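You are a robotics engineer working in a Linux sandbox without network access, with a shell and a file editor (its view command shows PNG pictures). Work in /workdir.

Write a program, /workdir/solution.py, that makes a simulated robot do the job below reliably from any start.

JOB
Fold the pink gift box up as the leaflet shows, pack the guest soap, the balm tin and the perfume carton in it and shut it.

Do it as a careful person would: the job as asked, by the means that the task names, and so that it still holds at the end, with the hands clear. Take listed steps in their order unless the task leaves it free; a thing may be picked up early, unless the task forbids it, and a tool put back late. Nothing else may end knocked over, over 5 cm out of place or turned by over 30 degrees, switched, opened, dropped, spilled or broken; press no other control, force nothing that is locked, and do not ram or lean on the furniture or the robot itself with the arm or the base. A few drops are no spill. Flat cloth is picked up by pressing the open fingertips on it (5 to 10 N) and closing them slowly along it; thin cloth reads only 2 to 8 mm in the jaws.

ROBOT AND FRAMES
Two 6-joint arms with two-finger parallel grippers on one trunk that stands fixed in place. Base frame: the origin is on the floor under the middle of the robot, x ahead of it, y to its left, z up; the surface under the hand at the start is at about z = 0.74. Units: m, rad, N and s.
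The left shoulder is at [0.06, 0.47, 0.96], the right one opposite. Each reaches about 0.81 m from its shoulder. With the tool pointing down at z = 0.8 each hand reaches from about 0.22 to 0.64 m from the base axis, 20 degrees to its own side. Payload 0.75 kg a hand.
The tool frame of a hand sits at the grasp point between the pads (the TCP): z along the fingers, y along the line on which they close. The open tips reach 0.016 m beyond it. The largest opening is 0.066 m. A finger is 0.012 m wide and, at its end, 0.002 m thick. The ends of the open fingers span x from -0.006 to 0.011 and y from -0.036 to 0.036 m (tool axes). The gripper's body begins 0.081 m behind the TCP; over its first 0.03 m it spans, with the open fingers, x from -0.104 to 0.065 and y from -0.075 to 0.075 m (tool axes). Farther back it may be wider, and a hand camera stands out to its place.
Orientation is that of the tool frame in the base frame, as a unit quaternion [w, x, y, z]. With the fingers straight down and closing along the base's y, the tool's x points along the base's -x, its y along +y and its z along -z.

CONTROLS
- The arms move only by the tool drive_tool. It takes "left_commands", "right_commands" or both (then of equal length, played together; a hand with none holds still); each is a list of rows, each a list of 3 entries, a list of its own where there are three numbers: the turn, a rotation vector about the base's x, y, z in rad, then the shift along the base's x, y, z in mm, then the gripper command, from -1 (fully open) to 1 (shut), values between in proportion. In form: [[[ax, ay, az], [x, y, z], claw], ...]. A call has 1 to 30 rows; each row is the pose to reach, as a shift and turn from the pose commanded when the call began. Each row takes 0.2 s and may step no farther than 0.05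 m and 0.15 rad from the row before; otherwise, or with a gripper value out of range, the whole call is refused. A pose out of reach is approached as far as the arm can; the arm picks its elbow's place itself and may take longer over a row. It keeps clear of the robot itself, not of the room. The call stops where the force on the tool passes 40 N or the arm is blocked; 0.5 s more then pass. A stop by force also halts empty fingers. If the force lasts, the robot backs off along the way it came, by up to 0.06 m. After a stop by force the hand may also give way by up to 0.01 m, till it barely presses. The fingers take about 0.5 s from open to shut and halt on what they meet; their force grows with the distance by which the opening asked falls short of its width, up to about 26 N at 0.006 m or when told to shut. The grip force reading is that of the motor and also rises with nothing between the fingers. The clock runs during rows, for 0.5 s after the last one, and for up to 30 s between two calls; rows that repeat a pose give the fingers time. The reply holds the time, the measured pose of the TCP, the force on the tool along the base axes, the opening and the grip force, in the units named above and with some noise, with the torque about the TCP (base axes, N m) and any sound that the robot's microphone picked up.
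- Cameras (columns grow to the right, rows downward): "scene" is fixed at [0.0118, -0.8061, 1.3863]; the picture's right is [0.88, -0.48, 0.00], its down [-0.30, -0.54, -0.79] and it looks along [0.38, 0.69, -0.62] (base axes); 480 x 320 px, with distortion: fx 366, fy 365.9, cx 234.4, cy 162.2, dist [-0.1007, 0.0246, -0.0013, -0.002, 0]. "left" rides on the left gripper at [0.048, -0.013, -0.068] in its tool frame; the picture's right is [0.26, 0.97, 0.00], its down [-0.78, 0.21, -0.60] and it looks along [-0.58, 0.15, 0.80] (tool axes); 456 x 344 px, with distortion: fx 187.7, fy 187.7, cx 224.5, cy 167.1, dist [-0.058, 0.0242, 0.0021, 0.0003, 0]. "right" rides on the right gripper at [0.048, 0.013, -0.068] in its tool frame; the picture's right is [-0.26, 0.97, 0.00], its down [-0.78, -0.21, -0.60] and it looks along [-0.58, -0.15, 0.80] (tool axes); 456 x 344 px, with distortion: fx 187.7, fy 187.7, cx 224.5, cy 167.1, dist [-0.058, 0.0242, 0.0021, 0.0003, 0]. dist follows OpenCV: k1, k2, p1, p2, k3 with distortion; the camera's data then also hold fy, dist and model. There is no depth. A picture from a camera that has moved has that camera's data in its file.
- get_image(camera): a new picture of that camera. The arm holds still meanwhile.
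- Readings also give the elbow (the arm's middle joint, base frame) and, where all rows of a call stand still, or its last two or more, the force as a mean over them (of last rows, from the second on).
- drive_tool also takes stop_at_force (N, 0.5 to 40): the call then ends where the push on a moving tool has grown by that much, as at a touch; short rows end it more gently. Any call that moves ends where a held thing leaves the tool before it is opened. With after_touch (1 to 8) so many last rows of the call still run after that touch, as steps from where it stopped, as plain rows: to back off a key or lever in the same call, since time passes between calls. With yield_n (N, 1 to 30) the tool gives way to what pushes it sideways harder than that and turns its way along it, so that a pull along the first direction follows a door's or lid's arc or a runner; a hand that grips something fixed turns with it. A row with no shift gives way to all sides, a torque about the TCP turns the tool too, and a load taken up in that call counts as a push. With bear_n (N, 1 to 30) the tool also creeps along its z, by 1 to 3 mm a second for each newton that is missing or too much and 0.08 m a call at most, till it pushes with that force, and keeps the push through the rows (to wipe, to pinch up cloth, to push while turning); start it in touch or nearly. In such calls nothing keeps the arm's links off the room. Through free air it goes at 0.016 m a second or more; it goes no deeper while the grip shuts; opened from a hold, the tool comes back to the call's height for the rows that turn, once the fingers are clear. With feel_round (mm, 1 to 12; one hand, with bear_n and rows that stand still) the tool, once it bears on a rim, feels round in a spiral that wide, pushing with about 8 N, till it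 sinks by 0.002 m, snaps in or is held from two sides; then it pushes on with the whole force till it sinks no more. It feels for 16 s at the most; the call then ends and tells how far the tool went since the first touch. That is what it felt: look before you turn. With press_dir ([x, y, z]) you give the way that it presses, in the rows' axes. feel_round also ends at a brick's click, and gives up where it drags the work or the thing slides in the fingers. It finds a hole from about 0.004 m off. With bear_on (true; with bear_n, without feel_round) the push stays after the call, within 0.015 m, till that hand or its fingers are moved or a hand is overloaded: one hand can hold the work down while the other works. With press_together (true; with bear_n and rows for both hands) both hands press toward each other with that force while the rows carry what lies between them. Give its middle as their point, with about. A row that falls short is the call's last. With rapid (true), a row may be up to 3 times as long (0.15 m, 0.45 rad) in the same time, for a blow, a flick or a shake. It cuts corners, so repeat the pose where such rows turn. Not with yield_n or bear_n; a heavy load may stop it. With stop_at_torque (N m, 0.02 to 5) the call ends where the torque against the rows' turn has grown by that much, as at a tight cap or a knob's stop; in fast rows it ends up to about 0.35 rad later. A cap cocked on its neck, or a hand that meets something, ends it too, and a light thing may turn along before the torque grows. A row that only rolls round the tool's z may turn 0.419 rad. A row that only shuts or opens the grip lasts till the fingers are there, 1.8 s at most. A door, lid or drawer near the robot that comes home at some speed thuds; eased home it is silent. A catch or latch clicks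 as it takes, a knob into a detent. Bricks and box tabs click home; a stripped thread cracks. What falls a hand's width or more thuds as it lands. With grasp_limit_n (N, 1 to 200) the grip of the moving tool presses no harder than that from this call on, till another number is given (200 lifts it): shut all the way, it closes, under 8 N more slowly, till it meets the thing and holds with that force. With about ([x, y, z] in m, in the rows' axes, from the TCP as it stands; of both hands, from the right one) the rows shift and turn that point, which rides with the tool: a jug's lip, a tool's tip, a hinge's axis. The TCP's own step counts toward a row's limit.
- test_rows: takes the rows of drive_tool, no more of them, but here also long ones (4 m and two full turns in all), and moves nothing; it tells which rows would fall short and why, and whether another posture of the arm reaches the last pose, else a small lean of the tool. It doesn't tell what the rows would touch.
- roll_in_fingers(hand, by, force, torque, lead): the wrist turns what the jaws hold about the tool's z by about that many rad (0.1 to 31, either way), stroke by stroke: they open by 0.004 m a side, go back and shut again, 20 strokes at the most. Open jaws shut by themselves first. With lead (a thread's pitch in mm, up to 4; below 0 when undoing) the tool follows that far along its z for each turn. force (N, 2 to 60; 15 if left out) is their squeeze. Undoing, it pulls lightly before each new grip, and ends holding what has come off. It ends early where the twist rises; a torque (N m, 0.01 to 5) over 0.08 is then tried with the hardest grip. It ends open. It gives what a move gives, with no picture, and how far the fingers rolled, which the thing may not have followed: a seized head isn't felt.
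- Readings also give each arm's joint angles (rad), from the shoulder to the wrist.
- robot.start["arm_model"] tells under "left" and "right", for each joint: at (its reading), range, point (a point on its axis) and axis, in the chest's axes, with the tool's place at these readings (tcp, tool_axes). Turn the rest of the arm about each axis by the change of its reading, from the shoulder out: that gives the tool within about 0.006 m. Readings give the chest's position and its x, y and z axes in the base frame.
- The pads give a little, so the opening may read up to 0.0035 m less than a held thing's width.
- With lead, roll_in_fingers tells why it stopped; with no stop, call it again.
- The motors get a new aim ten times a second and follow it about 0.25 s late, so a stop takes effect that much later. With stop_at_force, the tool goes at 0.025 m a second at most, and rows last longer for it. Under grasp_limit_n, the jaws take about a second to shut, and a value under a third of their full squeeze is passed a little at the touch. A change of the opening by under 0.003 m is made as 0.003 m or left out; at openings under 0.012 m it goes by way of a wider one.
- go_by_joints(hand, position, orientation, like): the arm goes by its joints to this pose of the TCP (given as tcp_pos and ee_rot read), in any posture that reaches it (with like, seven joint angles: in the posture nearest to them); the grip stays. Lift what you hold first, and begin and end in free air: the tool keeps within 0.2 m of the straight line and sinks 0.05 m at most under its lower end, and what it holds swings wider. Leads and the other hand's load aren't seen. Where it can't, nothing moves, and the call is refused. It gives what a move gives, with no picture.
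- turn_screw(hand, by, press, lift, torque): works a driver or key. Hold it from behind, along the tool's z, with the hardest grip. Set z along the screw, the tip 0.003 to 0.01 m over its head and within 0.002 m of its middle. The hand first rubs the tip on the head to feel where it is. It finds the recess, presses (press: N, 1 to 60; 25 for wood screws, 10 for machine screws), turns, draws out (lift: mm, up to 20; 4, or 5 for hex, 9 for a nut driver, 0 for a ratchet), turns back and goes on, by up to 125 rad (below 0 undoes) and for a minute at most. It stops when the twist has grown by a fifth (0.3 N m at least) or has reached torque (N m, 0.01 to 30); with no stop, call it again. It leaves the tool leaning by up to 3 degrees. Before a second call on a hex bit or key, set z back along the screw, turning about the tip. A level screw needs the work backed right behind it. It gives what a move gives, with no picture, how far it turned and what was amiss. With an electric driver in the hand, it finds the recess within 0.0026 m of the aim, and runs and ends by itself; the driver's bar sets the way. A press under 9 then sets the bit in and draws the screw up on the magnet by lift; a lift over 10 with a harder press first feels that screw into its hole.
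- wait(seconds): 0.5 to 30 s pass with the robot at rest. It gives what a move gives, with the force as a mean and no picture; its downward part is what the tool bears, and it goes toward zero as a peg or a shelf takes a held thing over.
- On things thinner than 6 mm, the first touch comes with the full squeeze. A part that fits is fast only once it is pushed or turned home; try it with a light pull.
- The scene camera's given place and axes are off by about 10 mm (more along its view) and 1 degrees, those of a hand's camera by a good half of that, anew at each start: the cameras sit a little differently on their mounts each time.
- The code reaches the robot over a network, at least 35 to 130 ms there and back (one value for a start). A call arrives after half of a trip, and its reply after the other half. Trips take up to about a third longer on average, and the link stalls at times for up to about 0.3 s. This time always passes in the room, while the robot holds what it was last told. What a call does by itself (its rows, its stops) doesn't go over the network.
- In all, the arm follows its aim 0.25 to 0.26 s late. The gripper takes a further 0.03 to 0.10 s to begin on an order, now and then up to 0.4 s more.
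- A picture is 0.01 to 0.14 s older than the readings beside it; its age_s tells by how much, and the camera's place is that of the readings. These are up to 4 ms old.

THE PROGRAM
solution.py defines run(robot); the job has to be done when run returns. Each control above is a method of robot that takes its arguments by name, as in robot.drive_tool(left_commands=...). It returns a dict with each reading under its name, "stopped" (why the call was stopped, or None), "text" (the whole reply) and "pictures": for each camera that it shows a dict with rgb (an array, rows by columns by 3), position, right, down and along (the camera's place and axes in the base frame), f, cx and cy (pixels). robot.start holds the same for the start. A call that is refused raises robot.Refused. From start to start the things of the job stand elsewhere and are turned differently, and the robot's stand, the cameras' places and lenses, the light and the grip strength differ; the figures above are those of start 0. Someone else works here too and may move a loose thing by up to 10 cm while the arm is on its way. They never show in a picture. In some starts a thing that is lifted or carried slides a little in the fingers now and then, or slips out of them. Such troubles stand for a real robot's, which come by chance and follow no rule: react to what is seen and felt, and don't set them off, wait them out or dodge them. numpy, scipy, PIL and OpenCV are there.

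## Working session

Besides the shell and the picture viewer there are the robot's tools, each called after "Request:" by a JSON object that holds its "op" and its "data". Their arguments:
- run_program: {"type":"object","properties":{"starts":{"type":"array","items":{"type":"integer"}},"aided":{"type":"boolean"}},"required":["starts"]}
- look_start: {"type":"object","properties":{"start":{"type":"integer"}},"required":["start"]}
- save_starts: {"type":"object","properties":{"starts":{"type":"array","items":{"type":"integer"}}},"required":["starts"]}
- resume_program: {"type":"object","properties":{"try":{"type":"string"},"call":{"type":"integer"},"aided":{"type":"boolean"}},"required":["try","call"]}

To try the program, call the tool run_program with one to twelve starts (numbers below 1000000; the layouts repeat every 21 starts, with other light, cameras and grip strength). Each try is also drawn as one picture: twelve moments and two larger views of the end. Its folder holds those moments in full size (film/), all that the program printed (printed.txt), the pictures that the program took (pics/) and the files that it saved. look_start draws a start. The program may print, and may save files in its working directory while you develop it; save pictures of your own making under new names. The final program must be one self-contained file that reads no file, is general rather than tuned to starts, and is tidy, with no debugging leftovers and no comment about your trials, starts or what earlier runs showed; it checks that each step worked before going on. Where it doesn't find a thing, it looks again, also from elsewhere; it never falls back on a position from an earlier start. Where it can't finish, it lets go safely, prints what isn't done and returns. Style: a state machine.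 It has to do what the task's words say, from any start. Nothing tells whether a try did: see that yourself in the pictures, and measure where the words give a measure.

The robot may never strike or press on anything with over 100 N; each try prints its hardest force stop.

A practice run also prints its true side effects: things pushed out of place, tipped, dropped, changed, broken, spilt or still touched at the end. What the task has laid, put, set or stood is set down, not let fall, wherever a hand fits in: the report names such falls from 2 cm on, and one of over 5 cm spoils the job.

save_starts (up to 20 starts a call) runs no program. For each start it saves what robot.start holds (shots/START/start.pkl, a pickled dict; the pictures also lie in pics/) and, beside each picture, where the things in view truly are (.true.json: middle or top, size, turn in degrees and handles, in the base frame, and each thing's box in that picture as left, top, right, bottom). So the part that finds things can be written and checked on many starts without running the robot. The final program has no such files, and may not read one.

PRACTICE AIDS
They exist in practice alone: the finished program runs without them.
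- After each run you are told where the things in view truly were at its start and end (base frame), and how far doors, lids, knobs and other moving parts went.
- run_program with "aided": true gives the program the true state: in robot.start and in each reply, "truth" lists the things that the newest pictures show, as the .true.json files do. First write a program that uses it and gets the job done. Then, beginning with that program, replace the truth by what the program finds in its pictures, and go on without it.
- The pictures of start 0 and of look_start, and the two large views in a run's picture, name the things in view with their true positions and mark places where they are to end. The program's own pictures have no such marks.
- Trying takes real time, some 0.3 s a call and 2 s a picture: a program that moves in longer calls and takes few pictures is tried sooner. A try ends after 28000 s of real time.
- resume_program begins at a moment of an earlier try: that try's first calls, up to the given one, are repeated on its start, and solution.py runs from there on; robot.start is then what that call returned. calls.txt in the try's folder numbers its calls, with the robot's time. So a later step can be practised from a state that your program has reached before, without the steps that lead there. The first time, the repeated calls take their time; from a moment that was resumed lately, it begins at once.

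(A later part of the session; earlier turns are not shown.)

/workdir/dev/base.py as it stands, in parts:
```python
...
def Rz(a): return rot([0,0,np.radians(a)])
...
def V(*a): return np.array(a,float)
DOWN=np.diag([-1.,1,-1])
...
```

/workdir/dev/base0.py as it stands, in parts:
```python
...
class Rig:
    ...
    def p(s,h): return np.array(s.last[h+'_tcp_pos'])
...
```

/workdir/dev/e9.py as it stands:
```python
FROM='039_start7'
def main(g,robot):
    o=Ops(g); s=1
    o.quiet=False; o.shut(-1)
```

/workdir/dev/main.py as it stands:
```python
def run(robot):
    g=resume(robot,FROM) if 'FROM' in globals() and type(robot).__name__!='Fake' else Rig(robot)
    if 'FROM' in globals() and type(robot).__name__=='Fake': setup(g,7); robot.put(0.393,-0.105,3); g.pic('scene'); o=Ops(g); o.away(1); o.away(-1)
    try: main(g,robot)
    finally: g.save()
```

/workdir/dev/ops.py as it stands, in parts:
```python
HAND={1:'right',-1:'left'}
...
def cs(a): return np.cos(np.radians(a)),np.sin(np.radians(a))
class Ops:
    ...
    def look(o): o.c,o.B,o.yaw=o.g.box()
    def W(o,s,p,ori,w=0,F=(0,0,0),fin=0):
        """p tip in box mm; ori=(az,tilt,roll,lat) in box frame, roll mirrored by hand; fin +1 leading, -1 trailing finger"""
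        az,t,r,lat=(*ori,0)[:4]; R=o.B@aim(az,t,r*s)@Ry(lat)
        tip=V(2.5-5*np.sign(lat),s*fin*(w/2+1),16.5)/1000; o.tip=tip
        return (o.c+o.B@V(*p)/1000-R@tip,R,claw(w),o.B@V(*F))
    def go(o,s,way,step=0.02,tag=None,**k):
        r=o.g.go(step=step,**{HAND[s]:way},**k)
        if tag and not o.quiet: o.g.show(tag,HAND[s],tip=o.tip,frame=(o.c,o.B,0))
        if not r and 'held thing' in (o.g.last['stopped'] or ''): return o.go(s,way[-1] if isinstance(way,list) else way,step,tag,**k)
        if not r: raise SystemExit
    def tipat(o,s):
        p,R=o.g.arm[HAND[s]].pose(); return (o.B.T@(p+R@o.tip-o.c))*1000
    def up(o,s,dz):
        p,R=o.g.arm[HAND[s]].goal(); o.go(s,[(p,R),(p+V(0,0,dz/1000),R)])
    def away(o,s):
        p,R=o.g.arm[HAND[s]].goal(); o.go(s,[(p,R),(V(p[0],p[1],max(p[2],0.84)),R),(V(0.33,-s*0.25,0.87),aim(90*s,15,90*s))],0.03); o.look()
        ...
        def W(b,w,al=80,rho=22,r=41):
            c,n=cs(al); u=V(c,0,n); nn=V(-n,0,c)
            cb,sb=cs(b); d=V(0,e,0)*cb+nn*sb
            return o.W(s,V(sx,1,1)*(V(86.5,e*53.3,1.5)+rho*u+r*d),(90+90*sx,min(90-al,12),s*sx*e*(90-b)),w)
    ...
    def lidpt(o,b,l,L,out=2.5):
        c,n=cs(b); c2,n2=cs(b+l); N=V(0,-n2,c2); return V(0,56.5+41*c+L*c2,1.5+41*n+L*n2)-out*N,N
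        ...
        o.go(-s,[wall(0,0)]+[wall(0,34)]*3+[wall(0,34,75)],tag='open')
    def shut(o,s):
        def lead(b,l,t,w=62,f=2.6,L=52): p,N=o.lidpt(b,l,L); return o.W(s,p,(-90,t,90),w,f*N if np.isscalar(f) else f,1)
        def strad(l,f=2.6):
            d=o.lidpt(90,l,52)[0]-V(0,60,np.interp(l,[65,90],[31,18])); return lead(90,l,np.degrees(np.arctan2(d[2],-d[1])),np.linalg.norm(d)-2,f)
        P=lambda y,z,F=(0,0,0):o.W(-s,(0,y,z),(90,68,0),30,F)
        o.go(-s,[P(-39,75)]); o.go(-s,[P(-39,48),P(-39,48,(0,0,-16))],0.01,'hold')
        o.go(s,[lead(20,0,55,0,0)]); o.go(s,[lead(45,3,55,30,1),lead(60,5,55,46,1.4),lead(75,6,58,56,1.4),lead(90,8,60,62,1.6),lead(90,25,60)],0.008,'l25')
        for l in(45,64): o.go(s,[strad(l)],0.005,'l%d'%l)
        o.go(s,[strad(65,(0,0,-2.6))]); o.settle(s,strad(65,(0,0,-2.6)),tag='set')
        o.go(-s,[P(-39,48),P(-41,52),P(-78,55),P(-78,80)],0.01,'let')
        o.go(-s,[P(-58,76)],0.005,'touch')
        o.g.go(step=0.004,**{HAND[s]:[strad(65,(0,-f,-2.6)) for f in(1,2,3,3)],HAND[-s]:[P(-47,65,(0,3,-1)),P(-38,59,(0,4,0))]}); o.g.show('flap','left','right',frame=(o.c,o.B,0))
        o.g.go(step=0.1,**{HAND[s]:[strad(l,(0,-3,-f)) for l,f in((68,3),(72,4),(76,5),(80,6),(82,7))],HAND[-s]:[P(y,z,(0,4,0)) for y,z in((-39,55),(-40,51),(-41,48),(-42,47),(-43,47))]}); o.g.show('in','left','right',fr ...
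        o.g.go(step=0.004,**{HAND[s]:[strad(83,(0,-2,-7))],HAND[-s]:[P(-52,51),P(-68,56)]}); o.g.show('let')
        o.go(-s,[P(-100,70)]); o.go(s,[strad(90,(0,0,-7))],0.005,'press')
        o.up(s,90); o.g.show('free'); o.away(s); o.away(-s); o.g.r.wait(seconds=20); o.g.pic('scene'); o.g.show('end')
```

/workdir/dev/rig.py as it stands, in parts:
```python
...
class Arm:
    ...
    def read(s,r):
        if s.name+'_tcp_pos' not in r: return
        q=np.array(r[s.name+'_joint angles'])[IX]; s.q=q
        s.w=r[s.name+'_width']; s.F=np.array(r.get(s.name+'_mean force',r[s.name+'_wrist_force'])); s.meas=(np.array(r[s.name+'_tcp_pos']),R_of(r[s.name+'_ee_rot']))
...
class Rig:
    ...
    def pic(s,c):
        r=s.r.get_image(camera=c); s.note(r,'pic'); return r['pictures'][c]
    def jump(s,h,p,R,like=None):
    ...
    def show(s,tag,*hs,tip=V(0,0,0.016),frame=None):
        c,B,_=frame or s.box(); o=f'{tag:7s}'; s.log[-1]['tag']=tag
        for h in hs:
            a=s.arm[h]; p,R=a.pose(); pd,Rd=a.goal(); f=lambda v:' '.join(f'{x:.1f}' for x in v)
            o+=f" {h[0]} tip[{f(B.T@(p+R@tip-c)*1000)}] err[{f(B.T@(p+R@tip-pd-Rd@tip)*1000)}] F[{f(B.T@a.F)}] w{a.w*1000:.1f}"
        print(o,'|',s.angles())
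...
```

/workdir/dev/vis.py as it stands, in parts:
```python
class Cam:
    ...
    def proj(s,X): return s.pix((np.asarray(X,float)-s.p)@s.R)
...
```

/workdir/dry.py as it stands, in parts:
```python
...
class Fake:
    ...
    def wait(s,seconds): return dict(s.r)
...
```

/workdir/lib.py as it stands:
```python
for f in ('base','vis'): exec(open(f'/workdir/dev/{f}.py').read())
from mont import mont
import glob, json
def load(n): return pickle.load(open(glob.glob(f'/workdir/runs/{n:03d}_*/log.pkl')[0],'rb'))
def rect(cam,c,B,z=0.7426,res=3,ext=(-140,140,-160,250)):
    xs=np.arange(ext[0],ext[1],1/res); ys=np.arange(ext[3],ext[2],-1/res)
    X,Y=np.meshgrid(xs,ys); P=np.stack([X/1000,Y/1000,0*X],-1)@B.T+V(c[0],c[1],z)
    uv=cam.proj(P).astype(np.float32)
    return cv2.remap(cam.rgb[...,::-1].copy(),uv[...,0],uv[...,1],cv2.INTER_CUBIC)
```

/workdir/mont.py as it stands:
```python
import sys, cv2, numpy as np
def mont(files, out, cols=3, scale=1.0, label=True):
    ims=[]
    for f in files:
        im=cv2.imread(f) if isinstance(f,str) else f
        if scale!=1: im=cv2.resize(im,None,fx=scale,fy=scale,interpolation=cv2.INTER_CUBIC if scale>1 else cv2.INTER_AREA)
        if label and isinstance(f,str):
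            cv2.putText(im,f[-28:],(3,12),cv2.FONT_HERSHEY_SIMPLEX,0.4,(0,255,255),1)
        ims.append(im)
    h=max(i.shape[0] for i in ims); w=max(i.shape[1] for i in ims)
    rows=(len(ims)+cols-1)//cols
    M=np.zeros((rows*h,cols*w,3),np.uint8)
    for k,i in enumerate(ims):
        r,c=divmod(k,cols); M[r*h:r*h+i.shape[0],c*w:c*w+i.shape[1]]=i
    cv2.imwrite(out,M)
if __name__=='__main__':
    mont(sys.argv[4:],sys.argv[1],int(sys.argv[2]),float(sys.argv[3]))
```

Request:
{"op": "resume_program", "data": {"try": "039_start7", "call": 201, "aided": true}}

```text
start 7: the program ran to its end; ended at 662 s after 21 calls; force stops 0; side effects: none; picture: runs/041_start7/film.png
truly, at the start (base frame, m): pink gift box middle [0.358, -0.003, 0.741], turned -103.0 degrees; guest soap middle [0.497, 0.285, 0.749], turned 79.0 degrees; pink gift box inside top [0.36, -0.003, 0.743], turned -103.0 degrees; balm tin middle [0.397, 0.256, 0.749], turned 164.0 degrees; perfume carton middle [0.477, -0.241, 0.75], turned -8.0 degrees; pink gift box right side middle [0.335, -0.108, 0.741], turned to 0.0 degrees (shut 90.0, open 0.0); pink gift box right back ear middle [0.41, -0.124, 0.741], turned to 0.0 degrees (shut 90.0, open 0.0); pink gift box right front ear middle [0.258, -0.09, 0.741], turned to -0.0 degrees (shut 90.0, open 0.0); pink gift box back wall middle [0.434, -0.02, 0.741], turned to -0.0 degrees (shut 90.0, open 0.0); pink gift box front wall middle [0.283, 0.014, 0.741], turned to -0.0 degrees (shut 90.0, open 0.0); pink gift box wall top middle [0.26, 0.019, 0.741], turned to -0.0 degrees (shut 90.0, open 0.0); pink gift box right lid wing middle [0.485, -0.13, 0.741], turned to 0.0 degrees (shut 90.0, open 0.0); pink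 gift box inner wall middle [0.237, 0.024, 0.741], turned to 0.0 degrees (shut 90.0, open 0.0); pink gift box lid middle [0.504, -0.035, 0.741], turned to -0.0 degrees (shut 90.0, open 0.0); pink gift box left side middle [0.382, 0.102, 0.741], turned to 0.0 degrees (shut 90.0, open 0.0); pink gift box left back ear middle [0.456, 0.085, 0.741], turned to 0.0 degrees (shut 90.0, open 0.0)
truly, at the end (base frame, m): pink gift box middle [0.395, -0.149, 0.742], turned 5.0 degrees; guest soap middle [0.497, 0.285, 0.749], turned 79.0 degrees; pink gift box inside top [0.395, -0.147, 0.743], turned 5.0 degrees; perfume carton middle [0.477, -0.243, 0.75], turned -9.0 degrees; pink gift box wall top middle [0.4, -0.203, 0.782], turned to 95.1 degrees (shut 90.0, open 0.0); pink gift box front wall middle [0.4, -0.206, 0.762], turned to 89.3 degrees (shut 90.0, open 0.0); pink gift box inner wall middle [0.399, -0.199, 0.762], turned to 83.9 degrees (shut 90.0, open 0.0); pink gift box left side middle [0.309, -0.157, 0.762], turned to 89.8 degrees (shut 90.0, open 0.0); pink gift box lid flap middle [0.392, -0.108, 0.873], turned to 78.6 degrees (shut 90.0, open 0.0); pink gift box left lid wing middle [0.309, -0.102, 0.823], turned to 90.6 degrees (shut 90.0, open 0.0); pink gift box lid middle [0.389, -0.08, 0.824], turned to 51.9 degrees (shut 90.0, open 0.0); pink gift box left back ear middle [0.327, -0.1, 0.762], turned to 86.6 degrees (shut 90.0, open 0.0); pink gift box back wall middle [0.389, -0.08, 0.758], turned to 52.0 degrees (shut 90.0, open 0.0); pink gift box right side middle [0.481, -0.142, 0.762], turned to 89.8 degrees (shut 90.0, open 0.0)
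truly, parts that move: pink gift box right side turns from 90 (shut) to 0 (open) degrees: 0 at the start, 0 to 89.8 on the way, 89.8 at the end; pink gift box right back ear turns from 90 (shut) to 0 (open) degrees: 0 at the start, 0 to 93.1 on the way, 86.6 at the end; pink gift box right front ear turns from 90 (shut) to 0 (open) degrees: -0 at the start, -0 to -0 on the way, -0 at the end; pink gift box back wall turns from 90 (shut) to 0 (open) degrees: -0 at the start, -0 to 90.8 on the way, 52 at the end; pink gift box front wall turns from 90 (shut) to 0 (open) degrees: -0 at the start, -0 to 89.4 on the way, 89.3 at the end; pink gift box wall top turns from 90 (shut) to 0 (open) degrees: -0 at the start, -0 to 95.1 on the way, 95.1 at the end; pink gift box right lid wing turns from 90 (shut) to 0 (open) degrees: 0 at the start, 0 to 90.6 on the way, 90.4 at the end; pink gift box inner wall turns from 90 (shut) to 0 (open) degrees: 0 at the start, 0 to 90 on the way, 83.9 at the end
hold    r tip[1.5 -40.1 48.2] err[1.5 -1.1 0.2] F[-0.4 0.5 22.5] w29.5 | (393,-102,2) 3 t0 BW=34 FW=89 IW=88 LBE=83 LFE=90 LLW=91 LS=89 LF=62 RBE=83 RFE=90 RLW=91 RS=89 WT=91
l25     l tip[3.1 37.9 85.8] err[3.1 1.1 -4.9] F[-5.0 9.9 5.2] w62.2 | (393,-102,2) 3 t1 BW=91 IW=84 LBE=90 lid=24 RBE=90 RS=90 WT=95
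l45     l tip[1.9 23.0 73.7] err[1.9 1.5 -7.4] F[-5.2 10.3 5.3] w62.2 | (393,-102,2) 3 t1 lid=48
l64     l tip[3.8 14.3 65.7] err[3.8 3.5 -1.8] F[-10.9 22.2 11.5] w58.0 | (394,-104,1) 3 t0 LBE=92 lid=60 LF=61 RBE=92
set     l tip[2.3 9.7 69.6] err[2.3 -0.7 2.8] F[-1.7 5.3 0.5] w59.0 | (394,-105,1) 2 t0 lid=59
let     r tip[1.0 -78.2 80.3] err[1.0 -0.2 0.3] F[4.2 1.3 -6.5] w29.5 | (392,-107,2) 3 t0 LBE=90 LF=58 RBE=90
touch   r tip[4.9 -60.1 77.5] err[4.9 -2.1 1.5] F[-5.6 -3.1 4.1] w29.5 | (392,-107,2) 3 t0 LF=78
flap    l tip[-2.2 26.5 55.1] err[-4.7 -9.0 5.9] F[1.6 1.1 1.8] w59.2 r tip[-1.9 -32.6 61.3] err[-1.9 5.0 -0.2] F[-4.3 -5.2 2.8] w29.5 | (390,-111,2) 4 t0 lid=58 LF=136
in      l tip[-5.3 18.8 45.8] err[-7.8 -14.1 8.2] F[-3.2 7.3 12.8] w61.0 r tip[-5.8 -35.9 47.5] err[-5.8 6.6 -2.0] F[6.3 2.7 -12.3] w29.7 | (387,-116,1) 3 t0 lid=70 LF=148
let     | (386,-111,2) 3 t0 BW=87 LBE=89 LS=90 lid=92 LF=87 RBE=89 RLW=90
press   l tip[-10.2 -1.2 40.2] err[-10.2 -5.7 -4.8] F[-7.9 10.7 7.9] w59.5 | (385,-109,1) 3 t0 BW=89 LBE=90 lid=94 LF=85 RBE=90
free    | (395,-149,2) 5 t0 BW=55 lid=54 LF=79 RBE=87
end     | (395,-149,2) 5 t0 BW=52 LBE=87 lid=52
```

```bash
cd /workdir
python3 - <<'E'
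s=open('/workdir/dev/ops.py').read()
a=s.index("    def shut(o,s):")
s=s[:a]+'''    def shut(o,s):
        def lead(b,l,t,w=62,f=2.6,L=52): p,N=o.lidpt(b,l,L); return o.W(s,p,(-90,t,90),w,f*N if np.isscalar(f) else f,1)
        def strad(l,f=2.6,z=30):
            d=o.lidpt(90,l,52)[0]-V(0,59,np.interp(l,[78,90],[z,z-10])); return lead(90,l,np.degrees(np.arctan2(d[2],-d[1])),np.linalg.norm(d)-2,f)
        P=lambda y,z,F=(0,0,0):o.W(-s,(0,y,z),(90,68,0),30,F)
        Q=lambda y,z,w,f=0:o.W(-s,(0,y,z),(90,59,90),w,(0,f,0),-1)
        def both(a,b,tag,step=0.004): o.g.go(step=step,**{HAND[s]:a,HAND[-s]:b}); strad(70); print('   ',o.tipat(s).round(1),end=''); Q(0,0,o.g.arm[HAND[-s]].w*1000); o.g.show(tag,'right',tip=o.tip,frame=(o.c,o.B,0))
        o.go(-s,[P(-41,75)]); o.go(-s,[P(-41,48),P(-41,48,(0,0,-16))],0.01,'hold')
        o.go(s,[lead(20,0,55,0,0)]); o.go(s,[lead(45,3,55,30,1),lead(60,5,55,46,1.4),lead(75,6,58,56,1.4),lead(90,8,60,62,1.6),lead(90,25,60),strad(48,2)],0.008,'l48')
        o.go(s,[strad(50,(0,0,-2))],tag='set')
        o.go(-s,[P(-41,48),P(-43,52),P(-80,53),Q(-95,40,35),Q(-95,50,35)],0.01,'let')
        o.go(s,[strad(62,(0,0,-2))],0.005,'l62')
        o.go(-s,[Q(-77,45,35)],0.005,'touch')
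        both([strad(63,(0,-f,-2)) for f in(0,0,1,2,3,4,5,7)],[Q(-66,35,35,2),Q(-59,29,35,4),Q(-59,29,35,7)],'flap')
        both([strad(70,(0,-7,-3))],[Q(-59,29,35,7)],'l70')
        both([strad(77,(0,-7,-4))],[Q(-59,29,27,7)]*2,'l77')
        both([strad(82,(0,-7,-5))],[Q(-59,29,19,7)]*2,'l82')
        both([strad(82,(0,0,-5))],[Q(-59,29,19,0),Q(-75,32,19,0)],'let')
        o.go(-s,[Q(-100,50,19)]); o.go(s,[strad(90,(0,0,-6))],0.005,'press')
        o.go(s,[strad(90,(0,0,0)),strad(84,(0,0,0))],0.002,'ease')
        o.up(s,90); o.g.show('free'); o.away(s); o.away(-s); o.g.r.wait(seconds=20); o.g.pic('scene'); o.g.show('end')
'''
open('/workdir/dev/ops.py','w').write(s)
E
./mk.sh dev/base.py dev/rig.py dev/ops.py dev/e9.py dev/main.py; python3 dry.py 2>&1 | grep -A1 'CLEAR\|Exc\|Err'
```

```text
(no output)
```

Request:
{"op": "resume_program", "data": {"try": "039_start7", "call": 201, "aided": true}}

```text
start 7: the program ran to its end; ended at 664 s after 21 calls; force stops 0; side effects: none; picture: runs/042_start7/film.png
truly, at the start (base frame, m): pink gift box middle [0.358, -0.003, 0.741], turned -103.0 degrees; guest soap middle [0.497, 0.285, 0.749], turned 79.0 degrees; pink gift box inside top [0.36, -0.003, 0.743], turned -103.0 degrees; balm tin middle [0.397, 0.256, 0.749], turned 164.0 degrees; perfume carton middle [0.477, -0.241, 0.75], turned -8.0 degrees; pink gift box right side middle [0.335, -0.108, 0.741], turned to 0.0 degrees (shut 90.0, open 0.0); pink gift box right back ear middle [0.41, -0.124, 0.741], turned to 0.0 degrees (shut 90.0, open 0.0); pink gift box right front ear middle [0.258, -0.09, 0.741], turned to -0.0 degrees (shut 90.0, open 0.0); pink gift box back wall middle [0.434, -0.02, 0.741], turned to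 -0.0 degrees (shut 90.0, open 0.0); pink gift box front wall middle [0.283, 0.014, 0.741], turned to -0.0 degrees (shut 90.0, open 0.0); pink gift box wall top middle [0.26, 0.019, 0.741], turned to -0.0 degrees (shut 90.0, open 0.0); pink gift box right lid wing middle [0.485, -0.13, 0.741], turned to 0.0 degrees (shut 90.0, open 0.0); pink gift box inner wall middle [0.237, 0.024, 0.741], turned to 0.0 degrees (shut 90.0, open 0.0); pink gift box lid middle [0.504, -0.035, 0.741], turned to -0.0 degrees (shut 90.0, open 0.0); pink gift box left side middle [0.382, 0.102, 0.741], turned to 0.0 degrees (shut 90.0, open 0.0); pink gift box left back ear middle [0.456, 0.085, 0.741], turned to 0.0 degrees (shut 90.0, open 0.0)
truly, at the end (base frame, m): pink gift box middle [0.398, -0.156, 0.741], turned 8.0 degrees; guest soap middle [0.497, 0.285, 0.749], turned 79.0 degrees; pink gift box inside top [0.397, -0.154, 0.743], turned 8.0 degrees; perfume carton middle [0.478, -0.246, 0.75], turned -9.0 degrees; pink gift box wall top middle [0.405, -0.209, 0.782], turned to 94.8 degrees (shut 90.0, open 0.0); pink gift box front wall middle [0.406, -0.212, 0.762], turned to 89.3 degrees (shut 90.0, open 0.0); pink gift box left side middle [0.312, -0.168, 0.762], turned to 89.7 degrees (shut 90.0, open 0.0); pink gift box inner wall middle [0.405, -0.205, 0.762], turned to 84.2 degrees (shut 90.0, open 0.0); pink gift box left lid wing middle [0.308, -0.11, 0.825], turned to 90.6 degrees (shut 90.0, open 0.0); pink gift box lid flap middle [0.39, -0.104, 0.886], turned to 39.1 degrees (shut 90.0, open 0.0); pink gift box left back ear middle [0.327, -0.111, 0.762], turned to 86.5 degrees (shut 90.0, open 0.0); pink gift box lid middle [0.387, -0.084, 0.825], turned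 to 47.3 degrees (shut 90.0, open 0.0); pink gift box back wall middle [0.388, -0.087, 0.758], turned to 52.3 degrees (shut 90.0, open 0.0); pink gift box right side middle [0.483, -0.144, 0.762], turned to 89.7 degrees (shut 90.0, open 0.0); pink gift box right back ear middle [0.453, -0.093, 0.762], turned to 86.5 degrees (shut 90.0, open 0.0)
truly, parts that move: pink gift box right side turns from 90 (shut) to 0 (open) degrees: 0 at the start, 0 to 89.8 on the way, 89.7 at the end; pink gift box right back ear turns from 90 (shut) to 0 (open) degrees: 0 at the start, 0 to 111.2 on the way, 86.5 at the end; pink gift box right front ear turns from 90 (shut) to 0 (open) degrees: -0 at the start, -0 to -0 on the way, -0 at the end; pink gift box back wall turns from 90 (shut) to 0 (open) degrees: -0 at the start, -0 to 91.7 on the way, 52.3 at the end; pink gift box front wall turns from 90 (shut) to 0 (open) degrees: -0 at the start, -0 to 90.6 on the way, 89.3 at the end; pink gift box wall top turns from 90 (shut) to 0 (open) degrees: -0 at the start, -0 to 95.2 on the way, 94.8 at the end; pink gift box right lid wing turns from 90 (shut) to 0 (open) degrees: 0 at the start, 0 to 90.6 on the way, 90.3 at the end; pink gift box inner wall turns from 90 (shut) to 0 (open) degrees: 0 at the start, 0 to 90 on the way, 84.2 at the end
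hold    r tip[1.6 -42.0 49.4] err[1.6 -1.0 1.4] F[-1.8 1.5 22.5] w29.5 | (393,-102,2) 3 t0 BW=34 FW=89 IW=88 LBE=83 LFE=90 LLW=91 LS=89 LF=62 RBE=83 RFE=90 RLW=91 RS=89 WT=91
l48     l tip[3.6 22.3 72.2] err[3.6 2.8 -7.0] F[-4.3 8.9 4.3] w61.2 | (393,-102,3) 3 t2 BW=91 IW=84 LBE=90 lid=51 RBE=90 RS=90 WT=95
set     l tip[3.1 21.5 70.3] err[3.1 3.2 -7.5] F[-6.4 10.0 5.6] w61.2 | (393,-102,3) 3 t2 lid=53
let     r tip[0.1 -95.1 50.9] err[0.1 -0.1 0.9] F[4.9 2.4 -6.6] w34.5 | (394,-105,2) 2 t0 lid=50
l62     l tip[4.2 12.4 65.9] err[4.2 0.7 -3.2] F[-4.8 8.5 7.0] w59.0 | (394,-112,2) 2 t0 lid=57
touch   r tip[3.3 -83.8 42.7] err[3.3 -6.8 -2.3] F[-5.6 -6.5 3.3] w34.0 | (394,-112,2) 2 t0 LF=74
    [ 4.8 10.4 68.9]flap    r tip[5.8 -65.2 28.8] err[5.8 -6.3 -0.4] F[1.9 -12.1 -7.5] w34.5 | (394,-108,2) 2 t0 FW=90 LBE=91 lid=58 LF=103 RBE=91
    [ 5.7  9.3 68.3]l70     r tip[6.5 -65.6 28.3] err[6.5 -6.9 -1.3] F[2.3 -13.8 -8.7] w33.5 | (395,-108,2) 2 t0 FW=91 IW=85 LBE=102 LF=104 RBE=102 WT=94
    [ 6.2  5.8 63.8]l77     r tip[6.3 -66.8 25.0] err[6.3 -8.0 -4.3] F[-4.1 -13.7 -1.4] w26.2 | (396,-109,1) 1 t0 BW=92 LBE=110 lid=63 LF=101 RBE=110
    [ 6.   5.  59.8]l82     r tip[5.3 -66.1 24.7] err[5.3 -6.9 -3.9] F[-3.5 -13.6 0.3] w19.8 | (396,-109,1) 1 t0 FW=90 LBE=111 lid=67 LF=96 RBE=111
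    [ 6.2  6.5 54.7]let     r tip[3.4 -83.7 27.5] err[3.4 -9.0 -4.9] F[6.4 -1.4 -12.2] w18.0 | (395,-111,1) 1 t0 BW=85 FW=89 IW=84 LBE=89 lid=80 LF=53 RBE=89 WT=95
press   l tip[4.7 5.2 45.5] err[4.7 0.7 0.5] F[-5.0 11.1 12.4] w56.5 | (394,-107,1) 0 t0 BW=91 LBE=90 lid=86 LF=22 RBE=90 RLW=90
ease    l tip[3.7 3.5 48.5] err[3.7 -1.6 -1.9] F[9.3 -14.0 -3.1] w56.5 | (394,-109,1) 0 t0 BW=90 lid=85 LF=36
free    | (398,-156,1) 8 t0 BW=55 LS=90 lid=49 LF=39 RBE=87
end     | (398,-156,1) 8 t0 BW=52 LBE=86 lid=47 RBE=86
```

```bash
cd /workdir
python3 - <<'E'
s=open('/workdir/dev/ops.py').read()
a=s.index("    def shut(o,s):")
s=s[:a]+'''    def span(o,s,A,B,F=(0,0,0)):
        d=B-A; return o.W(s,A,(90*s,np.degrees(np.arctan2(d[2],s*d[1])),90),np.hypot(d[1],d[2])-2,F,-1)
    def shut(o,s):
        def lead(b,l,t,w=62,f=2,L=56): p,N=o.lidpt(b,l,L); return o.W(s,p,(-90,t,90),w,f*V(0,N[1],max(N[2],0)),1)
        P=lambda y,z,F=(0,0,0):o.W(-s,(0,y,z),(90,68,0),30,F)
        Q=lambda p,F=(0,0,0):o.W(-s,p,(90,60,90),0,F)
        def flap(l,fl,f=0,out=2.5,r=19): c,n=cs(90+l+fl); N=V(0,-n,c); return Q(o.lidpt(90,l,103.2,0)[0]+r*V(0,c,n)-out*N,f*N)
        def both(a,b,tag,step=0.004): o.g.go(step=step,**{HAND[s]:a,HAND[-s]:b}); strad(70); print('   ',o.tipat(s).round(1),end=''); Q((0,0,0)); o.g.show(tag,'right',tip=o.tip,frame=(o.c,o.B,0))
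        def strad(l,F=(0,0,0)): return o.span(s,V(x,59.5,np.interp(l,[65,90],[32,20])),o.lidpt(90,l,L)[0]+V(x,0,0),F)
        T=lambda n:o.g.truth.get(n,{}).get('now') or 60
        o.go(-s,[P(-41,75)]); o.go(-s,[P(-41,48),P(-41,48,(0,0,-16))],0.01,'hold')
        o.go(s,[lead(20,0,55,0,0)]); o.go(s,[lead(45,3,55,30,1),lead(60,5,55,46,1.4),lead(75,6,58,56,1.4),lead(90,8,60,62,1.6),lead(90,25,60),lead(90,50,46)],0.008,'l48')
        o.go(s,[lead(90,51,46,f=0)],tag='set')
        o.go(-s,[P(-41,48),P(-43,52),P(-80,53),Q((0,-95,80))],0.01,'let')
        for k in range(2):
            o.look(); lead(90,50,46,o.g.arm[HAND[s]].w*1000); x,y,z=o.tipat(s); L=np.hypot(y-56.5,z-42.5); print('L',L)
            if k==0: o.go(s,[strad(64)]*2,0.005,'l64')
        o.g.pic('right'); o.g.pic('left'); o.g.pic('scene')
        l=T('lid')+T('back wall')-90 if type(o.g.r).__name__!='Fake' else 64
        o.go(-s,[flap(l,62,0,10),flap(l,62)],0.005,'touch')
        both([strad(64,(0,-f,0)) for f in(0,0,1,2,3)],[flap(l,78,4),flap(l,95,5),flap(l,112,5)],'flap')
        both([strad(64+(79-l)*t,(0,-3,-t)) for t in np.linspace(0,1,9)],[flap(a,112,5) for a in np.linspace(l,77,9)],'in',0.1)
        both([strad(84,(0,-3,-5))]*2+[strad(86,(0,-1,-5)),strad(88,(0,0,-5))],[Q((0,-48,47),(0,3,0)),Q((0,-56,50)),Q((0,-70,58))],'let')
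        o.go(-s,[Q((0,-110,80))]); o.go(s,[strad(90,(0,0,-6))],0.005,'press')
        o.go(s,[strad(90,(0,0,0)),strad(82,(0,0,0))],0.002,'ease')
        o.up(s,90); o.g.show('free'); o.away(s); o.away(-s); o.g.r.wait(seconds=20); o.g.pic('scene'); o.g.show('end')
'''
open('/workdir/dev/ops.py','w').write(s)
E
./mk.sh dev/base.py dev/rig.py dev/ops.py dev/e9.py dev/main.py; python3 dry.py 2>&1 | grep -A1 'CLEAR\|Exc\|Err'
```

```text
(no output)
```

Request:
{"op": "resume_program", "data": {"try": "039_start7", "call": 201, "aided": true}}

```text
start 7: the program ran to its end; ended at 664 s after 22 calls; force stops 0; side effects: none; picture: runs/043_start7/film.png
truly, at the start (base frame, m): pink gift box middle [0.358, -0.003, 0.741], turned -103.0 degrees; guest soap middle [0.497, 0.285, 0.749], turned 79.0 degrees; pink gift box inside top [0.36, -0.003, 0.743], turned -103.0 degrees; balm tin middle [0.397, 0.256, 0.749], turned 164.0 degrees; perfume carton middle [0.477, -0.241, 0.75], turned -8.0 degrees; pink gift box right side middle [0.335, -0.108, 0.741], turned to 0.0 degrees (shut 90.0, open 0.0); pink gift box right back ear middle [0.41, -0.124, 0.741], turned to 0.0 degrees (shut 90.0, open 0.0); pink gift box right front ear middle [0.258, -0.09, 0.741], turned to -0.0 degrees (shut 90.0, open 0.0); pink gift box back wall middle [0.434, -0.02, 0.741], turned to -0.0 degrees (shut 90.0, open 0.0); pink gift box front wall middle [0.283, 0.014, 0.741], turned to -0.0 degrees (shut 90.0, open 0.0); pink gift box wall top middle [0.26, 0.019, 0.741], turned to -0.0 degrees (shut 90.0, open 0.0); pink gift box right lid wing middle [0.485, -0.13, 0.741], turned to 0.0 degrees (shut 90.0, open 0.0); pink gift box inner wall middle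 [0.237, 0.024, 0.741], turned to 0.0 degrees (shut 90.0, open 0.0); pink gift box lid middle [0.504, -0.035, 0.741], turned to -0.0 degrees (shut 90.0, open 0.0); pink gift box left side middle [0.382, 0.102, 0.741], turned to 0.0 degrees (shut 90.0, open 0.0); pink gift box left back ear middle [0.456, 0.085, 0.741], turned to 0.0 degrees (shut 90.0, open 0.0)
truly, at the end (base frame, m): pink gift box middle [0.397, -0.112, 0.742], turned 4.0 degrees; guest soap middle [0.497, 0.285, 0.749], turned 79.0 degrees; pink gift box inside top [0.397, -0.11, 0.743], turned 4.0 degrees; perfume carton middle [0.477, -0.241, 0.75], turned -8.0 degrees; pink gift box wall top middle [0.401, -0.165, 0.782], turned to 95.1 degrees (shut 90.0, open 0.0); pink gift box front wall middle [0.401, -0.169, 0.762], turned to 89.3 degrees (shut 90.0, open 0.0); pink gift box inner wall middle [0.401, -0.162, 0.762], turned to 83.9 degrees (shut 90.0, open 0.0); pink gift box lid flap middle [0.4, -0.157, 0.765], turned to 85.7 degrees (shut 90.0, open 0.0); pink gift box left side middle [0.31, -0.119, 0.762], turned to 89.8 degrees (shut 90.0, open 0.0); pink gift box left lid wing middle [0.315, -0.113, 0.767], turned to 90.9 degrees (shut 90.0, open 0.0); pink gift box lid middle [0.396, -0.105, 0.782], turned to 93.7 degrees (shut 90.0, open 0.0); pink gift box left back ear middle [0.33, -0.063, 0.762], turned to 89.3 degrees (shut 90.0, open 0.0); pink gift box back wall middle [0.392, -0.054, 0.762], turned to 86.9 degrees (shut 90.0, open 0.0); pink gift box right side middle [0.483, -0.105, 0.762], turned to 89.8 degrees (shut 90.0, open 0.0)
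truly, parts that move: pink gift box right side turns from 90 (shut) to 0 (open) degrees: 0 at the start, 0 to 89.8 on the way, 89.8 at the end; pink gift box right back ear turns from 90 (shut) to 0 (open) degrees: 0 at the start, 0 to 90.1 on the way, 89.3 at the end; pink gift box right front ear turns from 90 (shut) to 0 (open) degrees: -0 at the start, -0 to -0 on the way, -0 at the end; pink gift box back wall turns from 90 (shut) to 0 (open) degrees: -0 at the start, -0 to 90.7 on the way, 86.9 at the end; pink gift box front wall turns from 90 (shut) to 0 (open) degrees: -0 at the start, -0 to 89.4 on the way, 89.3 at the end; pink gift box wall top turns from 90 (shut) to 0 (open) degrees: -0 at the start, -0 to 95.1 on the way, 95.1 at the end; pink gift box right lid wing turns from 90 (shut) to 0 (open) degrees: 0 at the start, 0 to 90.6 on the way, 90.6 at the end; pink gift box inner wall turns from 90 (shut) to 0 (open) degrees: 0 at the start, 0 to 90 on the way, 83.9 at the end
hold    r tip[1.0 -41.3 48.7] err[1.0 -0.3 0.7] F[2.7 1.6 20.9] w29.5 | (393,-102,2) 3 t0 BW=34 FW=89 IW=88 LBE=83 LFE=90 LLW=91 LS=89 LF=62 RBE=83 RFE=90 RLW=91 RS=89 WT=91
l48     l tip[4.0 16.8 77.5] err[4.0 1.6 -2.9] F[-5.8 9.5 4.5] w62.2 | (393,-102,2) 3 t1 BW=91 IW=84 LBE=90 lid=50 RBE=90 RS=90 WT=95
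set     l tip[3.9 16.3 75.6] err[3.9 1.7 -4.1] F[-7.2 9.1 5.0] w62.5 | (393,-102,2) 3 t1 lid=51
let     r tip[2.4 -94.6 81.3] err[2.4 0.4 1.3] F[-0.4 -1.2 -5.7] w0.0 | (394,-104,2) 2 t0 lid=50
L 51.23127442968588
l64     l tip[5.4 58.8 32.4] err[1.9 -0.7 0.4] F[-6.6 8.7 4.7] w58.0 | (397,-109,2) 4 t0 lid=60
L 47.988285477916506
touch   r tip[1.9 -51.7 85.4] err[1.9 -1.0 0.1] F[-6.0 -3.1 3.2] w0.0 | (397,-109,2) 4 t0 LS=90
    [ 6.2 58.2 32.4]flap    r tip[-1.0 -37.7 73.6] err[-1.0 0.6 -1.2] F[-4.5 -8.6 3.6] w0.0 | (399,-111,2) 4 t0 BW=89 lid=63 LF=122
    [ 5.6 56.7 27.1]in      r tip[-1.9 -38.0 47.9] err[-1.9 5.5 1.3] F[-4.7 -6.6 3.6] w0.0 | (399,-112,1) 4 t0 BW=90 lid=75 LF=136
    [ 3.6 61.3 14.2]let     r tip[1.1 -69.9 58.8] err[1.1 0.1 0.8] F[4.9 1.9 -7.4] w0.0 | (397,-110,1) 4 t0 BW=88 LBE=89 lid=95 LF=84 RBE=89
press   l tip[4.0 60.1 14.5] err[0.6 0.6 -5.5] F[-7.9 11.7 9.1] w54.5 | (397,-110,1) 4 t0 BW=90 LBE=90 lid=94 LF=86 RBE=90
ease    l tip[2.9 60.7 16.3] err[-0.5 1.2 -7.6] F[10.4 -14.9 -5.2] w54.0 | (397,-111,2) 4 t0 BW=87 LBE=89 RBE=89
free    | (397,-112,2) 4 t0 
end     | (397,-112,2) 4 t0
```

```bash
cd /workdir
ls runs/043_start7/pics; python3 - <<'E'
import cv2,glob,numpy as np
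f=sorted(glob.glob('/workdir/runs/043_start7/pics/*.png'))[-4:]
ims=[cv2.resize(cv2.imread(x),(600,430)) for x in f]
cv2.imwrite('/workdir/view/a.png',np.vstack([np.hstack(ims[:2]),np.hstack(ims[2:])]))
f=[glob.glob(f'/workdir/shots/{i}/pics/*scene.png')[0] for i in range(21)]
ims=[cv2.resize(cv2.imread(x),(384,256)) for x in f]+[np.zeros((256,384,3),np.uint8)]*3
cv2.imwrite('/workdir/view/b.png',np.vstack([np.hstack(ims[i:i+4]) for i in range(0,24,4)]))
E
```

```text
256_right.json
256_right.png
257_left.json
257_left.png
258_scene.json
258_scene.png
271_scene.json
271_scene.png
```

View /workdir/view/a.png

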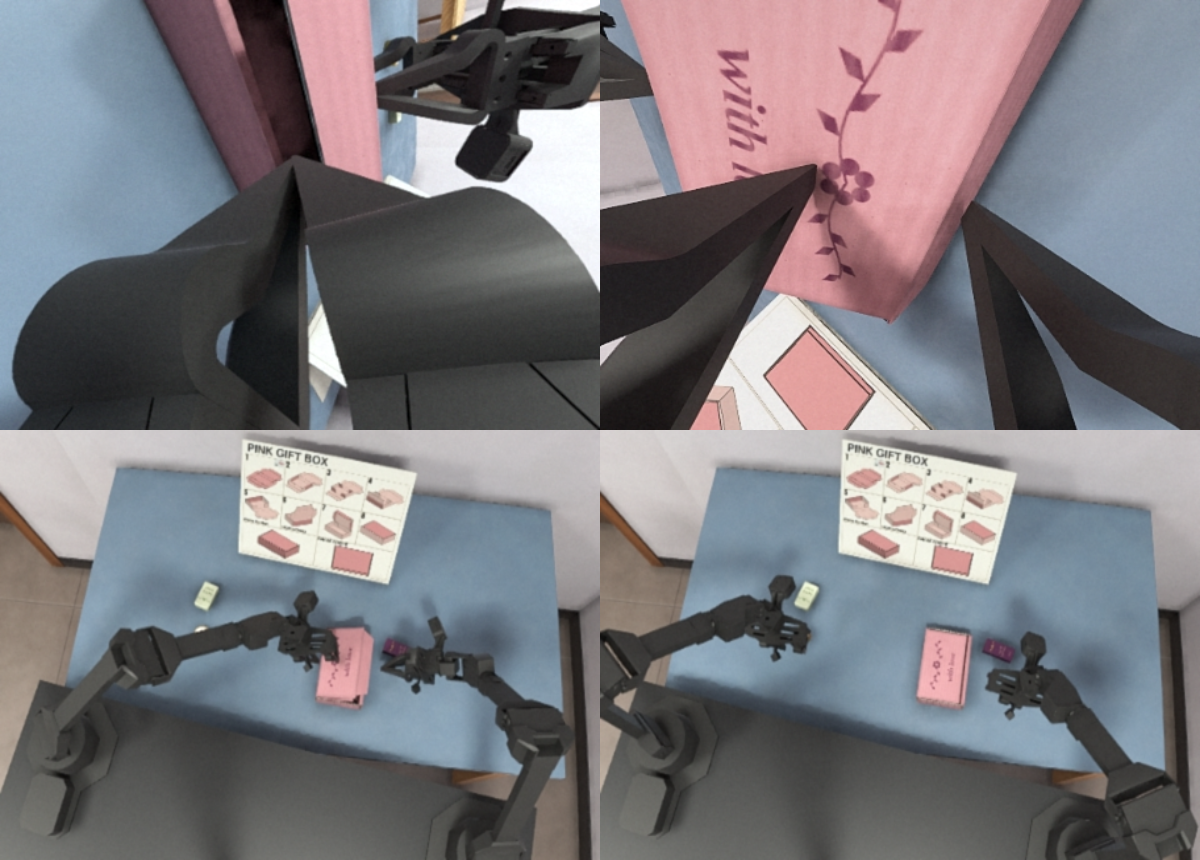

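View /workdir/view/b.png

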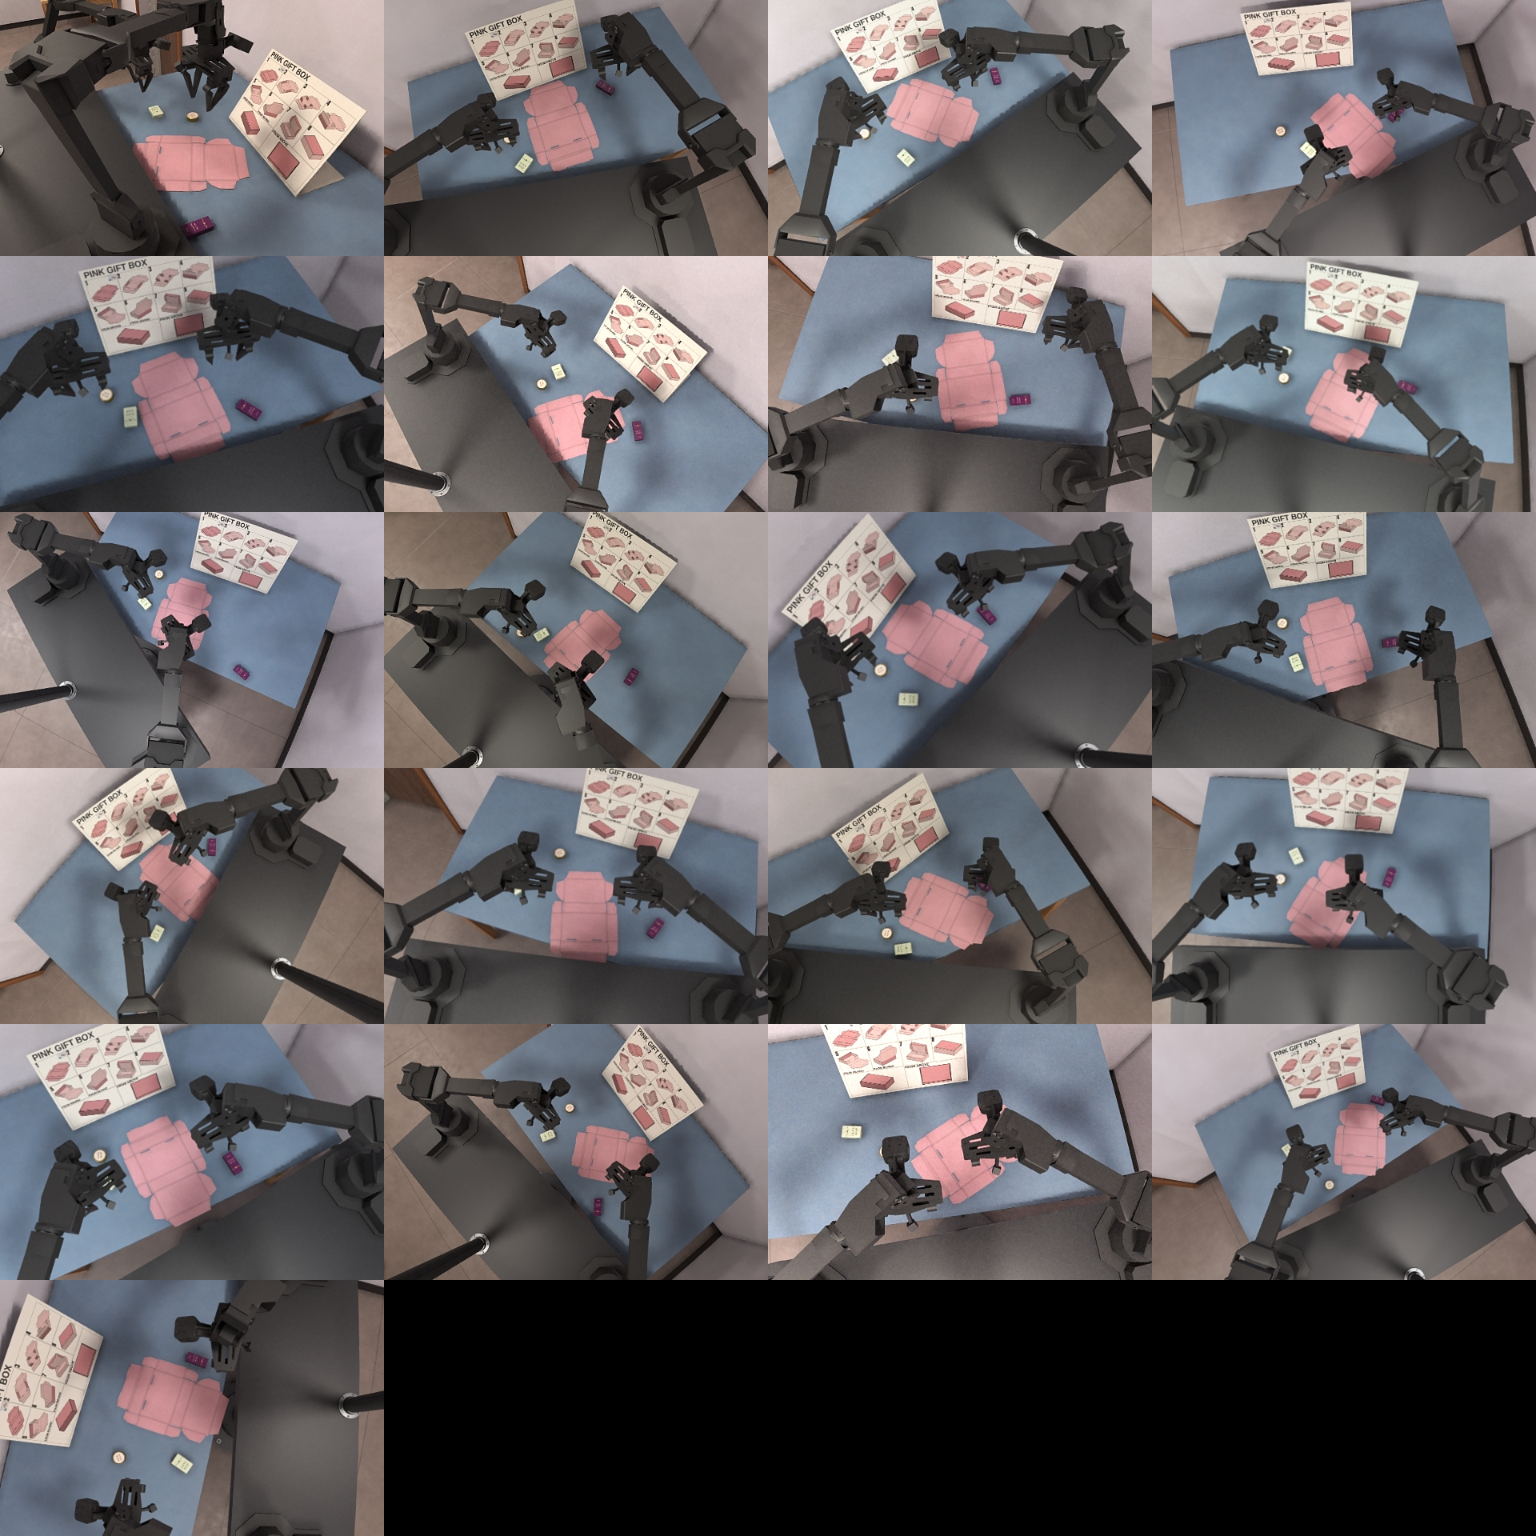

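```bash
cd /workdir && cat > lay.py <<'E'
from lib import *
ims=[]
for i in range(21):
    S=pickle.load(open(f'shots/{i}/start.pkl','rb')); T={}
    for f in glob.glob(f'shots/{i}/pics/*.true.json'):
        for t in json.load(open(f))['things']: T[t['name']]=t
    cam=Cam(S['pictures']['scene']); k=250
    Y,X=np.meshgrid(np.linspace(.6,-.6,300),np.linspace(.9,0.1,200)); uv=cam.proj(np.stack([X,Y,0*X+.74],-1)).astype(np.float32)
    im=cv2.remap(cam.rgb[...,::-1].copy(),uv[...,0],uv[...,1],cv2.INTER_LINEAR); px=lambda p:(int((.6-p[1])*k),int((.9-p[0])*k))
    for x in(.2,.4,.6): cv2.line(im,px((x,.6)),px((x,-.6)),(0,255,255),1)
    cv2.line(im,px((.1,0)),px((.9,0)),(0,255,255),1); cv2.putText(im,str(i),(3,14),0,.5,(0,255,0),2)
    for n in('guest soap','balm tin','perfume carton'):
        if n in T: cv2.circle(im,px(T[n]['centre']),4,(0,0,255),-1)
    l=T.get('gift box leaflet'); b=T['pink gift box']
    if l:
        P=[V(*l['centre'][:2])+Rz(l['yaw'])[:2,:2]@V(a*.21,c*.0965) for a,c in((-1,-1),(1,-1),(1,1),(-1,1))]; cv2.polylines(im,[np.array([px(p) for p in P])],True,(0,255,0))
        print(i,b['centre'][:2],b['yaw'],'leaflet',l['yaw'],P[0].round(2),P[1].round(2),[np.round(T[n]['centre'][:2],2).tolist() for n in('guest soap','balm tin','perfume carton') if n in T])
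    ims.append(im)
ims+=[0*im]*4; cv2.imwrite('view/a.png',np.vstack([np.hstack(ims[i:i+5]) for i in range(0,25,5)]))
E
python3 lay.py
```

```text
6 [0.341, -0.109] -76.0 leaflet -94.0 [0.62 0.08] [ 0.59 -0.34] [[0.43, 0.21], [0.3, 0.11], [0.32, -0.3]]
```

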